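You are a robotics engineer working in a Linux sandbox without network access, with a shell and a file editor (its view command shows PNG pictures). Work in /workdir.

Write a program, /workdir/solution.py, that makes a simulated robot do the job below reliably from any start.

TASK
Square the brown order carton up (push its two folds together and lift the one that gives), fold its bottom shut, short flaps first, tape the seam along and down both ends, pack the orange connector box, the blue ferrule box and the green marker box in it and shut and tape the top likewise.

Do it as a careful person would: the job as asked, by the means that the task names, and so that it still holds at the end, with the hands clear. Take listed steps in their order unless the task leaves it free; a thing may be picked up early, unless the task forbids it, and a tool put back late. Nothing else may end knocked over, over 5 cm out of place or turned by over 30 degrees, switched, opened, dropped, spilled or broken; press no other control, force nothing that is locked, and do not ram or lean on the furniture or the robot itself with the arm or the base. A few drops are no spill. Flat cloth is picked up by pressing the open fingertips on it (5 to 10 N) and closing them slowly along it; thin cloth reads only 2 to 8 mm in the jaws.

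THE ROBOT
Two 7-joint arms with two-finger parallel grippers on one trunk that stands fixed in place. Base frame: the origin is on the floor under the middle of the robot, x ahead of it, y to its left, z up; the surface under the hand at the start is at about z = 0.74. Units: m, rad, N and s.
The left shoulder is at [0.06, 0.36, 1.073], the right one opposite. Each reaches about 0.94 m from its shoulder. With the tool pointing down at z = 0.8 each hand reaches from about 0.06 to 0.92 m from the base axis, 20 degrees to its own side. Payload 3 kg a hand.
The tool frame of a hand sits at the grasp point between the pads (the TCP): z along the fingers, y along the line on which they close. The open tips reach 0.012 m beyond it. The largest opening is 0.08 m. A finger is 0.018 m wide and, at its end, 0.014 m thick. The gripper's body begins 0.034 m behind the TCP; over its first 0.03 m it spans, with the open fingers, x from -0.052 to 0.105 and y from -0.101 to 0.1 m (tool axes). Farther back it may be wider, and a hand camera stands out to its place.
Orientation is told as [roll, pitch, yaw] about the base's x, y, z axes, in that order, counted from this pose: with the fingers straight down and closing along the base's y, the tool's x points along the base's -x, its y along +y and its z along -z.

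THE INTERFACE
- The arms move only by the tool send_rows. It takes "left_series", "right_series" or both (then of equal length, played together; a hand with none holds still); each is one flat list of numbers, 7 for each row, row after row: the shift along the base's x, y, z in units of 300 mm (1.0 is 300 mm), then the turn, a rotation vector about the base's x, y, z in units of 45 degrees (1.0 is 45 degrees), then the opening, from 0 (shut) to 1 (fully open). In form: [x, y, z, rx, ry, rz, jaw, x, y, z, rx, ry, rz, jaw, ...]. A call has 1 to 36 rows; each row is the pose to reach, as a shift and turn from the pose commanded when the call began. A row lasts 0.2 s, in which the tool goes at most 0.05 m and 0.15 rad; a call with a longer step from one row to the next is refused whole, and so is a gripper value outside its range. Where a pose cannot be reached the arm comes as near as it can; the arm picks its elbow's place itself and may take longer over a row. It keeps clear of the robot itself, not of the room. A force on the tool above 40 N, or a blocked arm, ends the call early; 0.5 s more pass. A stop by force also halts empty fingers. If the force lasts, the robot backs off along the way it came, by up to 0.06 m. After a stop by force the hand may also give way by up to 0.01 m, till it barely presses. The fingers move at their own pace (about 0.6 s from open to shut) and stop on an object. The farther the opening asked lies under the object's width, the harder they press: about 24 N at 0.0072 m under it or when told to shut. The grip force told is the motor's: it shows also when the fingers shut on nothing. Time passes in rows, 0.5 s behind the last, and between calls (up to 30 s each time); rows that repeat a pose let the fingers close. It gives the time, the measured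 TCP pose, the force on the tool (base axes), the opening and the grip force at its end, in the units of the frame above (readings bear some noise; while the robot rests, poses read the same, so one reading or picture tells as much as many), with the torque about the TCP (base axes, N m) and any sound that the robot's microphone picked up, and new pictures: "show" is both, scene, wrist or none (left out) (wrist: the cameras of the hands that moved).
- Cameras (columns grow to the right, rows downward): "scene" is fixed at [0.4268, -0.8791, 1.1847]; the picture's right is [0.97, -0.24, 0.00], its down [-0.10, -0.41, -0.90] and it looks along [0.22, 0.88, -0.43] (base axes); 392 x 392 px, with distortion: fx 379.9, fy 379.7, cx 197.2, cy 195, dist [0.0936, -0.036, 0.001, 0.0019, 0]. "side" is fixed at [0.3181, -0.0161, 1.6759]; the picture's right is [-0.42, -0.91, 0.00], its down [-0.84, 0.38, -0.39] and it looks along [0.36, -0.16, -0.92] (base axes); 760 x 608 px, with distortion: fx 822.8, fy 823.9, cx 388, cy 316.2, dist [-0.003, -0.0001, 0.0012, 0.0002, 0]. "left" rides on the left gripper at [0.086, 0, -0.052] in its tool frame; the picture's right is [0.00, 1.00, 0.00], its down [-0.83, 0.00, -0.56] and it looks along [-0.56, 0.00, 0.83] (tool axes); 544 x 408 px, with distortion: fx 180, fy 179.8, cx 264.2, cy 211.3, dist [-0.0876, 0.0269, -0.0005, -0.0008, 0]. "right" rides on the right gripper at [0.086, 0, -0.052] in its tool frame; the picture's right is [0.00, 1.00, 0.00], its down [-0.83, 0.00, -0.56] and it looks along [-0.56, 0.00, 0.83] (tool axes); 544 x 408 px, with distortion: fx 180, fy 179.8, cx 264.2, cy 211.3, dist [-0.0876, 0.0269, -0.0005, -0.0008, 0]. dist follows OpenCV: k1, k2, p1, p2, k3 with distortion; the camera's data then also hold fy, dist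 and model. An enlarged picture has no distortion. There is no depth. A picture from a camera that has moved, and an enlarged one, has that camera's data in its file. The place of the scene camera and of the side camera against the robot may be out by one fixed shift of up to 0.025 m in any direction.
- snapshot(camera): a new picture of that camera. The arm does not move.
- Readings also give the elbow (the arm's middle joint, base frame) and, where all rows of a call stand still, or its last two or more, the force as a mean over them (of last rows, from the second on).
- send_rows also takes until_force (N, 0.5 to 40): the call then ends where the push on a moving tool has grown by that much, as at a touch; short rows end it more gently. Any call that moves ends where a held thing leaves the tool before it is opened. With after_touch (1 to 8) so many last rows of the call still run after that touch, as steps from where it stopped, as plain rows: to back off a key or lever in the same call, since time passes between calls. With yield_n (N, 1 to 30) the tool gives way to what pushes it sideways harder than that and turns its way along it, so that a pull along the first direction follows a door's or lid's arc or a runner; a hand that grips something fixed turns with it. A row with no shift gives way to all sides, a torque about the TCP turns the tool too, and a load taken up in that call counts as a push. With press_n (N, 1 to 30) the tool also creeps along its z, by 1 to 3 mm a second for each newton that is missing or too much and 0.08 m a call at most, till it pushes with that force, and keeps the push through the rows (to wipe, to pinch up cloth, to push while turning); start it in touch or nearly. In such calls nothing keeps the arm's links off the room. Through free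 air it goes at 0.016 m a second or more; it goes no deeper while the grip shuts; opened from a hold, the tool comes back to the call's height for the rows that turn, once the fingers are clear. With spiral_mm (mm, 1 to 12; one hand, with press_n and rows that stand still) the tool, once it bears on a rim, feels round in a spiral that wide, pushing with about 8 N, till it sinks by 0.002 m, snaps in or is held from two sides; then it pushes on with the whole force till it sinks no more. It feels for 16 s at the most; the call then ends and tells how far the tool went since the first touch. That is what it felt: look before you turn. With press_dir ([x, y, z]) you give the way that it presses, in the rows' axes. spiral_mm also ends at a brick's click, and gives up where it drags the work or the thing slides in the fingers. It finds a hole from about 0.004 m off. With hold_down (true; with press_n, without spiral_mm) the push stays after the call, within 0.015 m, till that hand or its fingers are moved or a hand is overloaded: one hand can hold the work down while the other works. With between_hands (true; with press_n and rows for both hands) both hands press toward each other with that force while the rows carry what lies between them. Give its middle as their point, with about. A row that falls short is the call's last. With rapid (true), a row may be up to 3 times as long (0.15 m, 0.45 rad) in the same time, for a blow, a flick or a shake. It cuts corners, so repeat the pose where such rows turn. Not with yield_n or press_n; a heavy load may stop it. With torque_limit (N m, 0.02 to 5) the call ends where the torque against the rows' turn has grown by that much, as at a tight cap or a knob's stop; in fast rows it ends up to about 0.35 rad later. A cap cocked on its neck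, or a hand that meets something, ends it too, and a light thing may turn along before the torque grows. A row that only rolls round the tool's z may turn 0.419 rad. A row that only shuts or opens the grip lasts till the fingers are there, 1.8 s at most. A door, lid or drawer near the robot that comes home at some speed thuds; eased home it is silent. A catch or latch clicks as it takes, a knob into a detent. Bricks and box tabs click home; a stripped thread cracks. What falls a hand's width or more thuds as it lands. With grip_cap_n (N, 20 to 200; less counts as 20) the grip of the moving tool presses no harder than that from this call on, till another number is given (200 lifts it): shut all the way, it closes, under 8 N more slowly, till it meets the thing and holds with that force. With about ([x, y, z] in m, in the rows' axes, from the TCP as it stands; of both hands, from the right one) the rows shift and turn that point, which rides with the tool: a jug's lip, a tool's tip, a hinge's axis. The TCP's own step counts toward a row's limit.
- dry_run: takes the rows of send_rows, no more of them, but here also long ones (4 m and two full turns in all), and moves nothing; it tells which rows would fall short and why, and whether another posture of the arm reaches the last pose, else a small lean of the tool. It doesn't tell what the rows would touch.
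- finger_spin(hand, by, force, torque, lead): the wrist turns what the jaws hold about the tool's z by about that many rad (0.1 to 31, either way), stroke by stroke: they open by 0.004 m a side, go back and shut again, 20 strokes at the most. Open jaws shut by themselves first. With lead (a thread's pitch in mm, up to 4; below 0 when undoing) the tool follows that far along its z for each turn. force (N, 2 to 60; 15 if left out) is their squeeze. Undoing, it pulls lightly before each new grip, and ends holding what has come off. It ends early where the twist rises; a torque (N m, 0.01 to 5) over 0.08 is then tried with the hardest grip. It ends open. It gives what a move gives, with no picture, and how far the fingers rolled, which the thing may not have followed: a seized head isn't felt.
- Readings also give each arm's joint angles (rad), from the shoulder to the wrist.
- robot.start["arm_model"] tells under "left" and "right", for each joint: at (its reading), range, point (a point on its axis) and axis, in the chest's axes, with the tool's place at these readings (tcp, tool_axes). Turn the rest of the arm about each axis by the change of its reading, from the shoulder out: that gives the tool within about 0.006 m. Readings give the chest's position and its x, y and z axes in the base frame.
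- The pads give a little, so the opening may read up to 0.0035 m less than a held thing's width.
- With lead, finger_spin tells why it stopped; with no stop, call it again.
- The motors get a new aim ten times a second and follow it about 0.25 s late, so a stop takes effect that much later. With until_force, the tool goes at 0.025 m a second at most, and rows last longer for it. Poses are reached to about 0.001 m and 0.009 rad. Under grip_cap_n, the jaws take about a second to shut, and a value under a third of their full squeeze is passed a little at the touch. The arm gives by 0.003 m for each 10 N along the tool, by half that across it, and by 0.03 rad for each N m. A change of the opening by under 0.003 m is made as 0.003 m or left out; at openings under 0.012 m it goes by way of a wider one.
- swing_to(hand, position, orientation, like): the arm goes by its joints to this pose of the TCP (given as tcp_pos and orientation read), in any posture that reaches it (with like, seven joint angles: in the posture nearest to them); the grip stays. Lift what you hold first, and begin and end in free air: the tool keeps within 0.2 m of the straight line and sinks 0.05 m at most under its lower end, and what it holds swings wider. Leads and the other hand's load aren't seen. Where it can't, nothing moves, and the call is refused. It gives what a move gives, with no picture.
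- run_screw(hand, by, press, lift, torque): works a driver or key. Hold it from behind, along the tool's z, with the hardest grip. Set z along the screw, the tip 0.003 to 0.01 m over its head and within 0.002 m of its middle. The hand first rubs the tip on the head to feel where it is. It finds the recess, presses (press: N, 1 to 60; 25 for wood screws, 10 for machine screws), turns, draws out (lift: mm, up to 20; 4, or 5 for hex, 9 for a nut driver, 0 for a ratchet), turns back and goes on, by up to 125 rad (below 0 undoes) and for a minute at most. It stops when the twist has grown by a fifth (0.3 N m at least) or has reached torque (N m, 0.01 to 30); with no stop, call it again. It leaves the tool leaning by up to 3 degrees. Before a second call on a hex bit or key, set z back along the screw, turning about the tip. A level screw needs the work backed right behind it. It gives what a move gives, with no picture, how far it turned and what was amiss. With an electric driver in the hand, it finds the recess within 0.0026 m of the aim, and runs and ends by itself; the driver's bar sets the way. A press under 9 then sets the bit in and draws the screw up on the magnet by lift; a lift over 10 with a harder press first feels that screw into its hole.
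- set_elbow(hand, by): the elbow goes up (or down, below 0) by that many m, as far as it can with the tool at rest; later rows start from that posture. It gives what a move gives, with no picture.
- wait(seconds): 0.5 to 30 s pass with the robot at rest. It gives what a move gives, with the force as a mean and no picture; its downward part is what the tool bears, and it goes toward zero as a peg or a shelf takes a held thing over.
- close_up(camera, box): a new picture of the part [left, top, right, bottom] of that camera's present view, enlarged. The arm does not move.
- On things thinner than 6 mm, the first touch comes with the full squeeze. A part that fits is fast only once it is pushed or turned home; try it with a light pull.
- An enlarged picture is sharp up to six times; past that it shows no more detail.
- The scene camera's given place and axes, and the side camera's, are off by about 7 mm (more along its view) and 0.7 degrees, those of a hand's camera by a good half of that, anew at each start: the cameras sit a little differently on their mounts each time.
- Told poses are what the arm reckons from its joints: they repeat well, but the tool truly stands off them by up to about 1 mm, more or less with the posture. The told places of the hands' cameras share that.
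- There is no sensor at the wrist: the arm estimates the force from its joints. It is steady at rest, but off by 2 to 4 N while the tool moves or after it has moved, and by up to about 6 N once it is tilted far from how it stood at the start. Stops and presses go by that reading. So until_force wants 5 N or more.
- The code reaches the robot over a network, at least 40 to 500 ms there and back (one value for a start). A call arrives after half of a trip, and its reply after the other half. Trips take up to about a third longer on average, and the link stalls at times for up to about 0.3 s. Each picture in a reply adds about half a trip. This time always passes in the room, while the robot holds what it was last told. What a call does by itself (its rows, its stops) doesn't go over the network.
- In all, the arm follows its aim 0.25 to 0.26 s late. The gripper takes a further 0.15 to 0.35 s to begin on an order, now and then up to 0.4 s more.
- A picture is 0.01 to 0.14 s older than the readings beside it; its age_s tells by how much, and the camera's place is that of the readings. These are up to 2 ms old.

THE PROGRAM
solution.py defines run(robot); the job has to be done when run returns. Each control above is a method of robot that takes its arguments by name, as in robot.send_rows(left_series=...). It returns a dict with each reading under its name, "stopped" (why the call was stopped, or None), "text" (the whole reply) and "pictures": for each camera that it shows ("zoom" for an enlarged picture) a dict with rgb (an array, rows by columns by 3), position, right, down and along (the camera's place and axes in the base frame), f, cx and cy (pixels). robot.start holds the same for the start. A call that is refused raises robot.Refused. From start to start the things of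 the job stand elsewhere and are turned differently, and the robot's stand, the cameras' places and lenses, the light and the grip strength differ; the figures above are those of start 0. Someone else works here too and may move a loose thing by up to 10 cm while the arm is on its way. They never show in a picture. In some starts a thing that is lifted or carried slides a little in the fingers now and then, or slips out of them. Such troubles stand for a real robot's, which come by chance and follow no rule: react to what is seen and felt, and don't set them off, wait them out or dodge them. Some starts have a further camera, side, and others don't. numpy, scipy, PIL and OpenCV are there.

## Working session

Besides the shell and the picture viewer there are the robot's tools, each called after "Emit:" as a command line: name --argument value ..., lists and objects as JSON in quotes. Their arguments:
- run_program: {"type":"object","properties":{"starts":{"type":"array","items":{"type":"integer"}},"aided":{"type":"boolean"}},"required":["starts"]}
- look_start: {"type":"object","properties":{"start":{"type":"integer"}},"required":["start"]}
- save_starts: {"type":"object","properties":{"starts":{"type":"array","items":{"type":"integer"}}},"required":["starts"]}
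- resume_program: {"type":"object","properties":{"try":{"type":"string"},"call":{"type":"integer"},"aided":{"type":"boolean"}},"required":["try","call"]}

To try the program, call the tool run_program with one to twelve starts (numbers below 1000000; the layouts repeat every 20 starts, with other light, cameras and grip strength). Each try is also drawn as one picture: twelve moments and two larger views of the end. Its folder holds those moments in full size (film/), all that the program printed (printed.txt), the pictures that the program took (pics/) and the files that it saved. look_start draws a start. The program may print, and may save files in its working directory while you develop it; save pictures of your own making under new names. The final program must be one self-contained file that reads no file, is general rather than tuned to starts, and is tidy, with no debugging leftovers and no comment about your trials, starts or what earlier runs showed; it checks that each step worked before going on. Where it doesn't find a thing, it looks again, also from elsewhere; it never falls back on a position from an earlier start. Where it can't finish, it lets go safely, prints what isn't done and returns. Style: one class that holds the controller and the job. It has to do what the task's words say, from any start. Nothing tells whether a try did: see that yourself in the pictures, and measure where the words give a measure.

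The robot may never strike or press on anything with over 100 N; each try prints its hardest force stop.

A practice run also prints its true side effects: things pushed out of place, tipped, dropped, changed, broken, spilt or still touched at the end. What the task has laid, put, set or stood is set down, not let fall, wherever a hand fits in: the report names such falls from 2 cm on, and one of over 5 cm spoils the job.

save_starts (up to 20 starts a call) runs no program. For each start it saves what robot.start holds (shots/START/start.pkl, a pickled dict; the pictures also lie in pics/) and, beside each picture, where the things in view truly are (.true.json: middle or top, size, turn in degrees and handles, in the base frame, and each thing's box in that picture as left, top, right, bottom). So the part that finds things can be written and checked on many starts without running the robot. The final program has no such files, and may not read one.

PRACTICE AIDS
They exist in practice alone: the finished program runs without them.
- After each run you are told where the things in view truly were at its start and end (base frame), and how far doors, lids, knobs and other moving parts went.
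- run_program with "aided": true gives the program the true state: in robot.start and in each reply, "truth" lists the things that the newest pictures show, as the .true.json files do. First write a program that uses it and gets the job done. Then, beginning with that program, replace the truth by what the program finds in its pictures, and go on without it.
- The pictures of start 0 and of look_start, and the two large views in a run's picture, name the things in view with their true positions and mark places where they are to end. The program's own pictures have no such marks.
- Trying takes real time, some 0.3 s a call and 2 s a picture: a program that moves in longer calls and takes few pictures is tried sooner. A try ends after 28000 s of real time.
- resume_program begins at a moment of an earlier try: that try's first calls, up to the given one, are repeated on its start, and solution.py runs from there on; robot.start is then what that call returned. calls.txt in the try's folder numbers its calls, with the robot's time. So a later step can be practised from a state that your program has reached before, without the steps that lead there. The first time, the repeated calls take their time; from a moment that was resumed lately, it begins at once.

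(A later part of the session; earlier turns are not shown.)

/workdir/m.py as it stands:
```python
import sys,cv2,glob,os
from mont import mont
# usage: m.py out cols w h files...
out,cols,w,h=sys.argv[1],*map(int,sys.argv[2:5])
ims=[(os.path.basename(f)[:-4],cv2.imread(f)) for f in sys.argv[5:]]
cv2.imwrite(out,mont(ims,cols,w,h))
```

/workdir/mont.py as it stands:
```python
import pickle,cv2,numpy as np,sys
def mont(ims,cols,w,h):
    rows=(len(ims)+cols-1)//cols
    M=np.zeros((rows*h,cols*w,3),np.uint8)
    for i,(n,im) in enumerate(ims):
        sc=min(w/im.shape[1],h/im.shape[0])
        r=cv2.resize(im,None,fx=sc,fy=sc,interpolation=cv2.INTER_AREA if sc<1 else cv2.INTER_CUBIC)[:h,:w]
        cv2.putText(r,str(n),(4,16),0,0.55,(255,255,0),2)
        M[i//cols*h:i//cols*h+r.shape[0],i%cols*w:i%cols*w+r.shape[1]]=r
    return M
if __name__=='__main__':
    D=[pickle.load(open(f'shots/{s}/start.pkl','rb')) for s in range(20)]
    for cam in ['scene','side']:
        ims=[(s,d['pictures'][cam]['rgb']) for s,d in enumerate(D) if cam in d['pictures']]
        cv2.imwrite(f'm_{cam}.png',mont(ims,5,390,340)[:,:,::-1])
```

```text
truly, at the end (base frame, m): brown order carton middle [0.442, -0.21, 0.742], turned -63.0 degrees; orange connector box middle [0.319, 0.001, 0.76], turned 57.0 degrees; brown order carton inside top [0.402, -0.23, 0.823], turned -63.0 degrees; blue ferrule box middle [0.358, -0.058, 0.758], turned 68.0 degrees; green marker box middle [0.8, 0.327, 0.756], turned 90.0 degrees; brown order carton back wall middle [0.514, -0.352, 0.751], turned to 178.0 degrees (shut 90.0, open 0.0); brown order carton back bottom flap middle [0.433, -0.394, 0.751], turned to 0.0 degrees (shut 90.0, open 0.0); brown order carton right bottom flap middle [0.45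, -0.419, 0.745], turned to -0.0 degrees (shut 90.0, open 0.0); brown order carton back top flap middle [0.596, -0.311, 0.751], turned to 0.0 degrees (shut 90.0, open 0.0); brown order carton left wall middle [0.428, -0.183, 0.748], turned to 2.0 degrees (shut 90.0, open 0.0); brown order carton left bottom flap middle [0.35, -0.223, 0.748], turned to 0.0 degrees (shut 90.0, open 0.0); brown order carton left top flap middle [0.506, -0.143, 0.748], turned to 0.0 degrees (shut 90.0, open 0.0); brown order carton front bottom flap middle [0.36, -0.251, 0.742], turned to 0.0 degrees (shut 90.0, open 0.0); blue tape gun middle [0.439, -0.593, 0.769], turned 17.0 degrees; carton leaflet middle [0.777, -0.247, 0.873], turned -83.0 degrees; brown order carton front top flap middle [0.523, -0.168, 0.742], turned to 0.0 degrees (shut 90.0, open 0.0)
truly, parts that move: brown order carton back bottom flap turns from 90 (shut) to 0 (open) degrees: 0 at the start, 0 to 0 on the way, 0 at the end; brown order carton back wall turns from 90 (shut) to 0 (open) degrees: 178 at the start, 178 to 178 on the way, 178 at the end; brown order carton right bottom flap turns from 90 (shut) to 0 (open) degrees: -0 at the start, -0 to -0 on the way, -0 at the end; brown order carton back top flap turns from 90 (shut) to 0 (open) degrees: 0 at the start, 0 to 0 on the way, 0 at the end; brown order carton front bottom flap turns from 90 (shut) to 0 (open) degrees: 0 at the start, 0 to 0 on the way, 0 at the end; brown order carton left bottom flap turns from 90 (shut) to 0 (open) degrees: 0 at the start, 0 to 0 on the way, 0 at the end; brown order carton left wall turns from 90 (shut) to 0 (open) degrees: 2 at the start, 2 to 2 on the way, 2 at the end; brown order carton left top flap turns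 from 90 (shut) to 0 (open) degrees: 0 at the start, 0 to 0 on the way, 0 at the end
Stopped: could not take the blue ferrule box. Not done: square the carton up, fold the bottom, tape the bottom, turn the carton over, pack the boxes, fold the top, tape the top.

start 190: the program ran to its end; ended at 724 s after 300 calls; force stops 0; side effects: none; picture: runs/089_start190/film.png
truly, at the start (base frame, m): brown order carton middle [0.425, -0.161, 0.742], turned 8.0 degrees; orange connector box middle [0.448, 0.199, 0.76], turned 109.0 degrees; brown order carton inside top [0.431, -0.205, 0.823], turned 8.0 degrees; blue ferrule box middle [0.418, 0.071, 0.758], turned -64.0 degrees; green marker box middle [0.62, 0.143, 0.756], turned -21.0 degrees; brown order carton left bottom flap middle [0.407, -0.252, 0.748], turned to 0.0 degrees (shut 90.0, open 0.0); brown order carton front bottom flap middle [0.437, -0.251, 0.742], turned to 0.0 degrees (shut 90.0, open 0.0); brown order carton left wall middle [0.395, -0.165, 0.748], turned to 2.0 degrees (shut 90.0, open 0.0); brown order carton back top flap middle [0.571, -0.049, 0.751], turned to 0.0 degrees (shut 90.0, open 0.0); brown order carton right top flap middle [0.601, -0.048, 0.745], turned to -0.0 degrees (shut 90.0, open 0.0); brown order carton back bottom flap middle [0.596, -0.23, 0.751], turned to 0.0 degrees (shut 90.0, open 0.0); brown order carton back wall middle [0.583, -0.139, 0.751], turned to 178.0 degrees (shut 90.0, open 0.0); brown order carton left top flap middle [0.383, -0.078, 0.748], turned to 0.0 degrees (shut 90.0, open 0.0); brown order carton front top flap middle [0.412, -0.07, 0.742], turned to 0.0 degrees (shut 90.0, open 0.0); blue tape gun middle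 [0.417, -0.598, 0.769], turned 2.0 degrees; carton leaflet middle [0.857, -0.126, 0.873], turned -85.0 degrees
truly, at the end (base frame, m): brown order carton middle [0.481, 0.2, 0.792], turned 14.0 degrees; orange connector box middle [0.502, 0.115, 0.763], turned -75.0 degrees; brown order carton inside top [0.501, 0.121, 0.748], turned 14.0 degrees; blue ferrule box middle [0.571, 0.134, 0.765], turned 104.0 degrees; green marker box middle [0.431, 0.097, 0.763], turned 108.0 degrees; brown order carton right wall middle [0.612, 0.149, 0.792], turned to 87.6 degrees (shut 90.0, open 0.0); brown order carton right top flap middle [0.573, 0.137, 0.839], turned to 89.8 degrees (shut 90.0, open 0.0); brown order carton back top flap middle [0.517, 0.082, 0.843], turned to 90.1 degrees (shut 90.0, open 0.0); brown order carton front top flap middle [0.491, 0.16, 0.843], turned to 90.1 degrees (shut 90.0, open 0.0); brown order carton back wall middle [0.527, 0.043, 0.792], turned to 92.4 degrees (shut 90.0, open 0.0); brown order carton back bottom flap middle [0.517, 0.082, 0.742], turned to 90.0 degrees (shut 90.0, open 0.0); brown order carton front bottom flap middle [0.491, 0.16, 0.742], turned to 90.0 degrees (shut 90.0, open 0.0); blue tape gun middle [0.339, 0.045, 0.902], turned 18.0 degrees; brown order carton left top flap middle [0.434, 0.106, 0.839], turned to 89.8 degrees (shut 90.0, open 0.0); brown order carton left bottom flap middle [0.434, 0.106, 0.745], turned to 89.7 degrees (shut 90.0, open 0.0); brown order carton left wall middle [0.395, 0.094, 0.792], turned to 87.6 degrees (shut 90.0, open 0.0)
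truly, parts that move: brown order carton left bottom flap turns from 90 (shut) to 0 (open) degrees: 0 at the start, 0 to 167.2 on the way, 89.7 at the end; brown order carton front bottom flap turns from 90 (shut) to 0 (open) degrees: 0 at the start, -0.1 to 90.3 on the way, 90 at the end; brown order carton left wall turns from 90 (shut) to 0 (open) degrees: 2 at the start, 2 to 89.6 on the way, 87.6 at the end; brown order carton back top flap turns from 90 (shut) to 0 (open) degrees: 0 at the start, -44.2 to 90.3 on the way, 90.1 at the end; brown order carton right top flap turns from 90 (shut) to 0 (open) degrees: -0 at the start, -42.7 to 102.1 on the way, 89.8 at the end; brown order carton back bottom flap turns from 90 (shut) to 0 (open) degrees: 0 at the start, -0.1 to 90.3 on the way, 90 at the end; brown order carton back wall turns from 90 (shut) to 0 (open) degrees: 178 at the start, 90.4 to 178 on the way, 92.4 at the end; brown order carton left top flap turns from 90 (shut) to 0 (open) degrees: 0 at the start, -43.4 to 104.1 on the way, 89.8 at the end
Stopped: lost sight of what the right hand was to take. Not done: tape the top.

start 191: the program ran to its end; ended at 895 s after 368 calls; force stops 0; side effects: none; picture: runs/089_start191/film.png
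truly, at the start (base frame, m): brown order carton middle [0.415, -0.168, 0.742], turned -93.0 degrees; orange connector box middle [0.448, 0.033, 0.76], turned 50.0 degrees; brown order carton inside top [0.371, -0.165, 0.823], turned -93.0 degrees; blue ferrule box middle [0.587, 0.016, 0.758], turned -14.0 degrees; green marker box middle [0.337, 0.065, 0.756], turned -82.0 degrees; brown order carton back top flap middle [0.498, -0.332, 0.751], turned to 0.0 degrees (shut 90.0, open 0.0); brown order carton back wall middle [0.407, -0.327, 0.751], turned to 178.0 degrees (shut 90.0, open 0.0); brown order carton left top flap middle [0.504, -0.142, 0.748], turned to 0.0 degrees (shut 90.0, open 0.0); brown order carton back bottom flap middle [0.316, -0.322, 0.751], turned to 0.0 degrees (shut 90.0, open 0.0); brown order carton left wall middle [0.417, -0.138, 0.748], turned to 2.0 degrees (shut 90.0, open 0.0); brown order carton front top flap middle [0.507, -0.172, 0.742], turned to 0.0 degrees (shut 90.0, open 0.0); blue tape gun middle [0.612, -0.598, 0.769], turned 36.0 degrees; brown order carton left bottom flap middle [0.33, -0.133, 0.748], turned to 0.0 degrees (shut 90.0, open 0.0); brown order carton front bottom flap middle [0.324, -0.163, 0.742], turned to 0.0 degrees (shut 90.0, open 0.0)
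truly, at the end (base frame, m): brown order carton middle [0.482, 0.2, 0.792], turned 14.0 degrees; orange connector box middle [0.503, 0.114, 0.765], turned -75.0 degrees; brown order carton inside top [0.502, 0.121, 0.748], turned 14.0 degrees; blue ferrule box middle [0.566, 0.133, 0.765], turned 105.0 degrees; green marker box middle [0.429, 0.096, 0.763], turned 104.0 degrees; brown order carton left top flap middle [0.435, 0.106, 0.839], turned to 89.9 degrees (shut 90.0, open 0.0); brown order carton front top flap middle [0.492, 0.161, 0.843], turned to 90.2 degrees (shut 90.0, open 0.0); brown order carton back top flap middle [0.518, 0.083, 0.843], turned to 90.1 degrees (shut 90.0, open 0.0); brown order carton left wall middle [0.396, 0.094, 0.792], turned to 87.6 degrees (shut 90.0, open 0.0); brown order carton back wall middle [0.528, 0.043, 0.792], turned to 92.4 degrees (shut 90.0, open 0.0); brown order carton right top flap middle [0.574, 0.137, 0.839], turned to 89.9 degrees (shut 90.0, open 0.0); brown order carton left bottom flap middle [0.435, 0.106, 0.745], turned to 89.7 degrees (shut 90.0, open 0.0); brown order carton front bottom flap middle [0.492, 0.161, 0.742], turned to 90.0 degrees (shut 90.0, open 0.0); brown order carton back bottom flap middle [0.518, 0.083, 0.742], turned to 90.0 degrees (shut 90.0, open 0.0); brown order carton right wall middle [0.613, 0.149, 0.792], turned to 87.6 degrees (shut 90.0, open 0.0)
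truly, parts that move: brown order carton back top flap turns from 90 (shut) to 0 (open) degrees: 0 at the start, -44.9 to 90.3 on the way, 90.1 at the end; brown order carton back wall turns from 90 (shut) to 0 (open) degrees: 178 at the start, 90.4 to 178 on the way, 92.4 at the end; brown order carton left top flap turns from 90 (shut) to 0 (open) degrees: 0 at the start, -43.2 to 102.9 on the way, 89.9 at the end; brown order carton back bottom flap turns from 90 (shut) to 0 (open) degrees: 0 at the start, -0.3 to 90.4 on the way, 90 at the end; brown order carton left wall turns from 90 (shut) to 0 (open) degrees: 2 at the start, 2 to 89.6 on the way, 87.6 at the end; brown order carton front top flap turns from 90 (shut) to 0 (open) degrees: 0 at the start, -44.8 to 90.3 on the way, 90.2 at the end; brown order carton left bottom flap turns from 90 (shut) to 0 (open) degrees: 0 at the start, 0 to 167.3 on the way, 89.7 at the end; brown order carton front bottom flap turns from 90 (shut) to 0 (open) degrees: 0 at the start, -0.2 to 90.4 on the way, 90 at the end
The carton is packed and taped.

start 192: the program ran to its end; ended at 691 s after 280 calls; force stops 0; side effects: none; picture: runs/089_start192/film.png
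truly, at the start (base frame, m): brown order carton middle [0.53, -0.122, 0.742], turned -87.0 degrees; orange connector box middle [0.429, 0.093, 0.76], turned -53.0 degrees; brown order carton inside top [0.485, -0.124, 0.823], turned -87.0 degrees; blue ferrule box middle [0.574, 0.065, 0.758], turned -179.0 degrees; green marker box middle [0.735, 0.05, 0.756], turned -55.0 degrees; brown order carton back wall middle [0.537, -0.282, 0.751], turned to 178.0 degrees (shut 90.0, open 0.0); brown order carton back top flap middle [0.628, -0.278, 0.751], turned to 0.0 degrees (shut 90.0, open 0.0); brown order carton right wall middle [0.538, -0.312, 0.745], turned to 2.0 degrees (shut 90.0, open 0.0); brown order carton right top flap middle [0.625, -0.308, 0.745], turned to -0.0 degrees (shut 90.0, open 0.0); brown order carton back bottom flap middle [0.446, -0.286, 0.751], turned to 0.0 degrees (shut 90.0, open 0.0); brown order carton front top flap middle [0.621, -0.118, 0.742], turned to 0.0 degrees (shut 90.0, open 0.0); brown order carton right bottom flap middle [0.451, -0.316, 0.745], turned to -0.0 degrees (shut 90.0, open 0.0); brown order carton left wall middle [0.528, -0.092, 0.748], turned to 2.0 degrees (shut 90.0, open 0.0); brown order carton left top flap middle [0.616, -0.088, 0.748], turned to 0.0 degrees (shut 90.0, open 0.0); brown order carton front bottom flap middle [0.439, -0.126, 0.742], turned to 0.0 degrees (shut 90.0, open 0.0); brown order carton left bottom flap middle [0.441, -0.096, 0.748], turned to 0.0 degrees (shut 90.0, open 0.0)
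truly, at the end (base frame, m): brown order carton middle [0.481, 0.199, 0.792], turned 14.0 degrees; orange connector box middle [0.503, 0.116, 0.763], turned 104.0 degrees; blue ferrule box middle [0.571, 0.134, 0.765], turned -76.0 degrees; green marker box middle [0.429, 0.098, 0.763], turned 104.0 degrees; brown order carton left top flap middle [0.434, 0.105, 0.839], turned to 89.9 degrees (shut 90.0, open 0.0); brown order carton front top flap middle [0.49, 0.16, 0.843], turned to 90.2 degrees (shut 90.0, open 0.0); brown order carton back top flap middle [0.516, 0.082, 0.843], turned to 90.2 degrees (shut 90.0, open 0.0); brown order carton left wall middle [0.395, 0.094, 0.792], turned to 87.6 degrees (shut 90.0, open 0.0); brown order carton back wall middle [0.526, 0.042, 0.792], turned to 92.4 degrees (shut 90.0, open 0.0); brown order carton left bottom flap middle [0.434, 0.105, 0.745], turned to 89.7 degrees (shut 90.0, open 0.0); brown order carton front bottom flap middle [0.49, 0.16, 0.742], turned to 90.0 degrees (shut 90.0, open 0.0); brown order carton back bottom flap middle [0.516, 0.082, 0.742], turned to 90.0 degrees (shut 90.0, open 0.0)
truly, parts that move: brown order carton back wall turns from 90 (shut) to 0 (open) degrees: 178 at the start, 90.3 to 178 on the way, 92.4 at the end; brown order carton back top flap turns from 90 (shut) to 0 (open) degrees: 0 at the start, -44.5 to 90.3 on the way, 90.2 at the end; brown order carton right wall turns from 90 (shut) to 0 (open) degrees: 2 at the start, 2 to 89.7 on the way, 87.6 at the end; brown order carton right top flap turns from 90 (shut) to 0 (open) degrees: -0 at the start, -43.1 to 103.2 on the way, 89.9 at the end; brown order carton back bottom flap turns from 90 (shut) to 0 (open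) degrees: 0 at the start, -0.3 to 90.3 on the way, 90 at the end; brown order carton front top flap turns from 90 (shut) to 0 (open) degrees: 0 at the start, -44.1 to 90.3 on the way, 90.2 at the end; brown order carton right bottom flap turns from 90 (shut) to 0 (open) degrees: -0 at the start, -0 to 167 on the way, 89.7 at the end; brown order carton left wall turns from 90 (shut) to 0 (open) degrees: 2 at the start, 2 to 89.7 on the way, 87.6 at the end
The carton is packed and taped.

start 193: the program ran to its end; ended at 703 s after 279 calls; force stops 0; side effects: none; picture: runs/089_start193/film.png
truly, at the start (base frame, m): brown order carton middle [0.485, -0.055, 0.742], turned -119.0 degrees; orange connector box middle [0.301, 0.18, 0.76], turned -148.0 degrees; brown order carton inside top [0.446, -0.034, 0.823], turned -119.0 degrees; blue ferrule box middle [0.347, 0.306, 0.758], turned -150.0 degrees; green marker box middle [0.533, 0.243, 0.756], turned -112.0 degrees; brown order carton back top flap middle [0.487, -0.24, 0.751], turned to 0.0 degrees (shut 90.0, open 0.0); brown order carton front top flap middle [0.565, -0.1, 0.742], turned to 0.0 degrees (shut 90.0, open 0.0); brown order carton left top flap middle [0.576, -0.072, 0.748], turned to 0.0 degrees (shut 90.0, open 0.0); brown order carton back wall middle [0.407, -0.195, 0.751], turned to 178.0 degrees (shut 90.0, open 0.0); brown order carton left wall middle [0.5, -0.029, 0.748], turned to 2.0 degrees (shut 90.0, open 0.0); brown order carton back bottom flap middle [0.327, -0.151, 0.751], turned to 0.0 degrees (shut 90.0, open 0.0); blue tape gun middle [0.499, -0.414, 0.769], turned 7.0 degrees; brown order carton front bottom flap middle [0.405, -0.011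, 0.742], turned to 0.0 degrees (shut 90.0, open 0.0); brown order carton left bottom flap middle [0.423, 0.013, 0.748], turned to 0.0 degrees (shut 90.0, open 0.0); brown order carton right bottom flap middle [0.316, -0.179, 0.745], turned to -0.0 degrees (shut 90.0, open 0.0); carton leaflet middle [0.823, -0.071, 0.873], turned -95.0 degrees
truly, at the end (base frame, m): brown order carton middle [0.482, 0.202, 0.792], turned 14.0 degrees; orange connector box middle [0.503, 0.119, 0.763], turned -76.0 degrees; brown order carton inside top [0.502, 0.122, 0.748], turned 14.0 degrees; blue ferrule box middle [0.571, 0.138, 0.765], turned -76.0 degrees; green marker box middle [0.433, 0.102, 0.763], turned 106.0 degrees; brown order carton left top flap middle [0.436, 0.107, 0.839], turned to 89.9 degrees (shut 90.0, open 0.0); brown order carton front top flap middle [0.492, 0.162, 0.843], turned to 90.2 degrees (shut 90.0, open 0.0); brown order carton back top flap middle [0.518, 0.084, 0.843], turned to 90.2 degrees (shut 90.0, open 0.0); brown order carton left wall middle [0.397, 0.096, 0.792], turned to 87.6 degrees (shut 90.0, open 0.0); brown order carton back wall middle [0.528, 0.044, 0.792], turned to 92.4 degrees (shut 90.0, open 0.0); brown order carton left bottom flap middle [0.436, 0.107, 0.745], turned to 89.7 degrees (shut 90.0, open 0.0); brown order carton front bottom flap middle [0.492, 0.162, 0.742], turned to 90.0 degrees (shut 90.0, open 0.0); brown order carton back bottom flap middle [0.518, 0.084, 0.742], turned to 90.0 degrees (shut 90.0, open 0.0); brown order carton right wall middle [0.613, 0.15, 0.792], turned to 87.6 degrees (shut 90.0, open 0.0)
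truly, parts that move: brown order carton back top flap turns from 90 (shut) to 0 (open) degrees: 0 at the start, -44.1 to 90.3 on the way, 90.2 at the end; brown order carton front top flap turns from 90 (shut) to 0 (open) degrees: 0 at the start, -44.1 to 90.3 on the way, 90.2 at the end; brown order carton left top flap turns from 90 (shut) to 0 (open) degrees: 0 at the start, -43.7 to 102.3 on the way, 89.9 at the end; brown order carton back wall turns from 90 (shut) to 0 (open) degrees: 178 at the start, 89.5 to 178 on the way, 92.4 at the end; brown order carton left wall turns from 90 (shut) to 0 (open) degrees: 2 at the start, 2 to 90.5 on the way, 87.6 at the end; brown order carton back bottom flap turns from 90 (shut) to 0 (open) degrees: 0 at the start, -0.1 to 90.3 on the way, 90 at the end; brown order carton front bottom flap turns from 90 (shut) to 0 (open) degrees: 0 at the start, -0.1 to 90.3 on the way, 90 at the end; brown order carton left bottom flap turns from 90 (shut) to 0 (open) degrees: 0 at the start, 0 to 167.4 on the way, 89.7 at the end
The carton is packed and taped.

start 194: the program ran to its end; ended at 874 s after 378 calls; force stops 0; side effects: none; picture: runs/089_start194/film.png
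truly, at the start (base frame, m): brown order carton middle [0.567, -0.196, 0.742], turned -134.0 degrees; orange connector box middle [0.608, 0.02, 0.76], turned -108.0 degrees; brown order carton inside top [0.535, -0.165, 0.823], turned -134.0 degrees; blue ferrule box middle [0.426, 0.015, 0.758], turned 54.0 degrees; green marker box middle [0.624, 0.167, 0.756], turned -179.0 degrees; brown order carton back wall middle [0.456, -0.311, 0.751], turned to 178.0 degrees (shut 90.0, open 0.0); brown order carton back top flap middle [0.522, -0.375, 0.751], turned to 0.0 degrees (shut 90.0, open 0.0); brown order carton back bottom flap middle [0.39, -0.248, 0.751], turned to 0.0 degrees (shut 90.0, open 0.0); brown order carton right bottom flap middle [0.372, -0.272, 0.745], turned to -0.0 degrees (shut 90.0, open 0.0); brown order carton front top flap middle [0.633, -0.26, 0.742], turned to 0.0 degrees (shut 90.0, open 0.0); brown order carton left wall middle [0.588, -0.175, 0.748], turned to 2.0 degrees (shut 90.0, open 0.0); brown order carton front bottom flap middle [0.501, -0.133, 0.742], turned to 0.0 degrees (shut 90.0, open 0.0); brown order carton left top flap middle [0.651, -0.235, 0.748], turned to 0.0 degrees (shut 90.0, open 0.0); brown order carton left bottom flap middle [0.525, -0.114, 0.748], turned to 0.0 degrees (shut 90.0, open 0.0); blue tape gun middle [0.576, -0.559, 0.769], turned -12.0 degrees; carton leaflet middle [0.858, -0.22, 0.873], turned -90.0 degrees
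truly, at the end (base frame, m): brown order carton middle [0.484, 0.199, 0.792], turned 14.0 degrees; orange connector box middle [0.505, 0.113, 0.765], turned 104.0 degrees; brown order carton inside top [0.504, 0.12, 0.748], turned 14.0 degrees; blue ferrule box middle [0.57, 0.133, 0.765], turned -73.0 degrees; green marker box middle [0.436, 0.097, 0.763], turned -75.0 degrees; brown order carton left top flap middle [0.438, 0.105, 0.839], turned to 89.9 degrees (shut 90.0, open 0.0); brown order carton front top flap middle [0.494, 0.16, 0.843], turned to 90.2 degrees (shut 90.0, open 0.0); brown order carton back top flap middle [0.521, 0.082, 0.843], turned to 90.1 degrees (shut 90.0, open 0.0); brown order carton left wall middle [0.399, 0.093, 0.792], turned to 87.6 degrees (shut 90.0, open 0.0); brown order carton back wall middle [0.531, 0.043, 0.792], turned to 92.4 degrees (shut 90.0, open 0.0); brown order carton right top flap middle [0.577, 0.137, 0.839], turned to 89.9 degrees (shut 90.0, open 0.0); brown order carton left bottom flap middle [0.438, 0.105, 0.745], turned to 89.7 degrees (shut 90.0, open 0.0); brown order carton front bottom flap middle [0.494, 0.16, 0.742], turned to 90.0 degrees (shut 90.0, open 0.0); brown order carton back bottom flap middle [0.521, 0.082, 0.742], turned to 90.0 degrees (shut 90.0, open 0.0); brown order carton right wall middle [0.616, 0.149, 0.792], turned to 87.6 degrees (shut 90.0, open 0.0)
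truly, parts that move: brown order carton back wall turns from 90 (shut) to 0 (open) degrees: 178 at the start, 90.4 to 178 on the way, 92.4 at the end; brown order carton back top flap turns from 90 (shut) to 0 (open) degrees: 0 at the start, -44.5 to 90.3 on the way, 90.1 at the end; brown order carton back bottom flap turns from 90 (shut) to 0 (open) degrees: 0 at the start, -0.3 to 90.3 on the way, 90 at the end; brown order carton right bottom flap turns from 90 (shut) to 0 (open) degrees: -0 at the start, -0 to 163.6 on the way, 89.7 at the end; brown order carton front top flap turns from 90 (shut) to 0 (open) degrees: 0 at the start, -44.5 to 90.3 on the way, 90.2 at the end; brown order carton left wall turns from 90 (shut) to 0 (open) degrees: 2 at the start, 2 to 89.6 on the way, 87.6 at the end; brown order carton front bottom flap turns from 90 (shut) to 0 (open) degrees: 0 at the start, -0.4 to 90.3 on the way, 90 at the end; brown order carton left top flap turns from 90 (shut) to 0 (open) degrees: 0 at the start, -42.9 to 103.4 on the way, 89.9 at the end
The carton is packed and taped.

start 195: the program ran to its end; ended at 727 s after 279 calls; force stops 0; side effects: none; picture: runs/089_start195/film.png
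truly, at the start (base frame, m): brown order carton middle [0.52, -0.05, 0.742], turned -90.0 degrees; orange connector box middle [0.411, 0.201, 0.76], turned 65.0 degrees; brown order carton inside top [0.475, -0.05, 0.823], turned -90.0 degrees; blue ferrule box middle [0.586, 0.218, 0.758], turned 89.0 degrees; green marker box middle [0.705, 0.113, 0.756], turned 21.0 degrees; brown order carton back wall middle [0.52, -0.21, 0.751], turned to 178.0 degrees (shut 90.0, open 0.0); brown order carton back top flap middle [0.611, -0.21, 0.751], turned to 0.0 degrees (shut 90.0, open 0.0); brown order carton front top flap middle [0.611, -0.05, 0.742], turned to 0.0 degrees (shut 90.0, open 0.0); brown order carton left wall middle [0.52, -0.02, 0.748], turned to 2.0 degrees (shut 90.0, open 0.0); brown order carton left top flap middle [0.607, -0.02, 0.748], turned to 0.0 degrees (shut 90.0, open 0.0); brown order carton back bottom flap middle [0.429, -0.21, 0.751], turned to 0.0 degrees (shut 90.0, open 0.0); brown order carton front bottom flap middle [0.429, -0.05, 0.742], turned to 0.0 degrees (shut 90.0, open 0.0); brown order carton left bottom flap middle [0.433, -0.02, 0.748], turned to 0.0 degrees (shut 90.0, open 0.0); carton leaflet middle [0.899, -0.13, 0.873], turned -90.0 degrees; blue tape gun middle [0.524, -0.466, 0.769], turned 10.0 degrees
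truly, at the end (base frame, m): brown order carton middle [0.481, 0.201, 0.792], turned 14.0 degrees; orange connector box middle [0.503, 0.117, 0.765], turned -76.0 degrees; brown order carton inside top [0.501, 0.121, 0.748], turned 14.0 degrees; blue ferrule box middle [0.569, 0.135, 0.765], turned -76.0 degrees; green marker box middle [0.43, 0.1, 0.763], turned -73.0 degrees; brown order carton front top flap middle [0.491, 0.161, 0.843], turned to 90.1 degrees (shut 90.0, open 0.0); brown order carton left top flap middle [0.434, 0.106, 0.839], turned to 89.8 degrees (shut 90.0, open 0.0); brown order carton back top flap middle [0.517, 0.083, 0.843], turned to 90.1 degrees (shut 90.0, open 0.0); brown order carton left wall middle [0.395, 0.094, 0.792], turned to 87.6 degrees (shut 90.0, open 0.0); brown order carton back wall middle [0.527, 0.044, 0.792], turned to 92.4 degrees (shut 90.0, open 0.0); brown order carton left bottom flap middle [0.434, 0.106, 0.745], turned to 89.7 degrees (shut 90.0, open 0.0); brown order carton front bottom flap middle [0.491, 0.161, 0.742], turned to 90.0 degrees (shut 90.0, open 0.0); brown order carton back bottom flap middle [0.517, 0.083, 0.742], turned to 90.0 degrees (shut 90.0, open 0.0); brown order carton right wall middle [0.612, 0.15, 0.792], turned to 87.6 degrees (shut 90.0, open 0.0)
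truly, parts that move: brown order carton back wall turns from 90 (shut) to 0 (open) degrees: 178 at the start, 89.7 to 178 on the way, 92.4 at the end; brown order carton back top flap turns from 90 (shut) to 0 (open) degrees: 0 at the start, -44.4 to 90.3 on the way, 90.1 at the end; brown order carton front top flap turns from 90 (shut) to 0 (open) degrees: 0 at the start, -44.4 to 90.3 on the way, 90.1 at the end; brown order carton left wall turns from 90 (shut) to 0 (open) degrees: 2 at the start, 2 to 90.3 on the way, 87.6 at the end; brown order carton left top flap turns from 90 (shut) to 0 (open) degrees: 0 at the start, -43 to 104 on the way, 89.8 at the end; brown order carton back bottom flap turns from 90 (shut) to 0 (open) degrees: 0 at the start, -0.5 to 90.4 on the way, 90 at the end; brown order carton front bottom flap turns from 90 (shut) to 0 (open) degrees: 0 at the start, -0.4 to 90.4 on the way, 90 at the end; brown order carton left bottom flap turns from 90 (shut) to 0 (open) degrees: 0 at the start, 0 to 167.5 on the way, 89.7 at the end
The carton is packed and taped.
```

```bash
cd /workdir; cmp solution.py src_086/solution_clean.py && echo same; cat runs/089_start189/calls.txt | sed -n 14,42p | tr '\n' ';'; echo; tail -26 runs/089_start190/calls.txt | tr '\n' ';'; python m.py v.png 4 340 255 $(ls runs/089_start189/pics/*_left.png | tail -10) runs/089_start190/film/11_* $(ls runs/089_start190/pics/*_right.png | tail -9)
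```

```text
same
14 23.9 s send_rows;15 24.1 s snapshot;16 25.8 s send_rows;17 28.0 s send_rows;18 28.1 s snapshot;19 29.7 s send_rows;20 30.8 s send_rows;21 31.0 s snapshot;22 32.4 s send_rows;23 32.5 s snapshot;24 34.2 s send_rows;25 35.9 s send_rows;26 37.3 s send_rows;27 38.3 s send_rows;28 38.5 s snapshot;29 40.2 s send_rows;30 41.8 s send_rows;31 43.0 s send_rows;32 44.1 s send_rows;33 44.3 s snapshot;34 46.0 s send_rows;35 47.5 s send_rows;36 48.8 s send_rows;37 49.9 s send_rows;38 50.1 s snapshot;39 51.4 s send_rows;40 53.0 s send_rows;41 54.2 s send_rows;42 58.1 s send_rows;
275 676.7 s send_rows;276 684.5 s send_rows;277 688.6 s send_rows;278 689.5 s send_rows;279 695.4 s send_rows;280 697.0 s send_rows;281 697.9 s send_rows;282 698.7 s send_rows;283 699.9 s send_rows;284 700.8 s send_rows;285 702.2 s send_rows;286 703.2 s send_rows;287 705.2 s send_rows;288 706.5 s send_rows;289 706.6 s snapshot;290 709.1 s send_rows;291 709.2 s snapshot;292 711.8 s send_rows;293 711.9 s snapshot;294 714.9 s send_rows;295 715.0 s snapshot;296 717.8 s send_rows;297 717.9 s snapshot;298 720.8 s send_rows;299 720.9 s snapshot;300 724.3 s send_rows;
```

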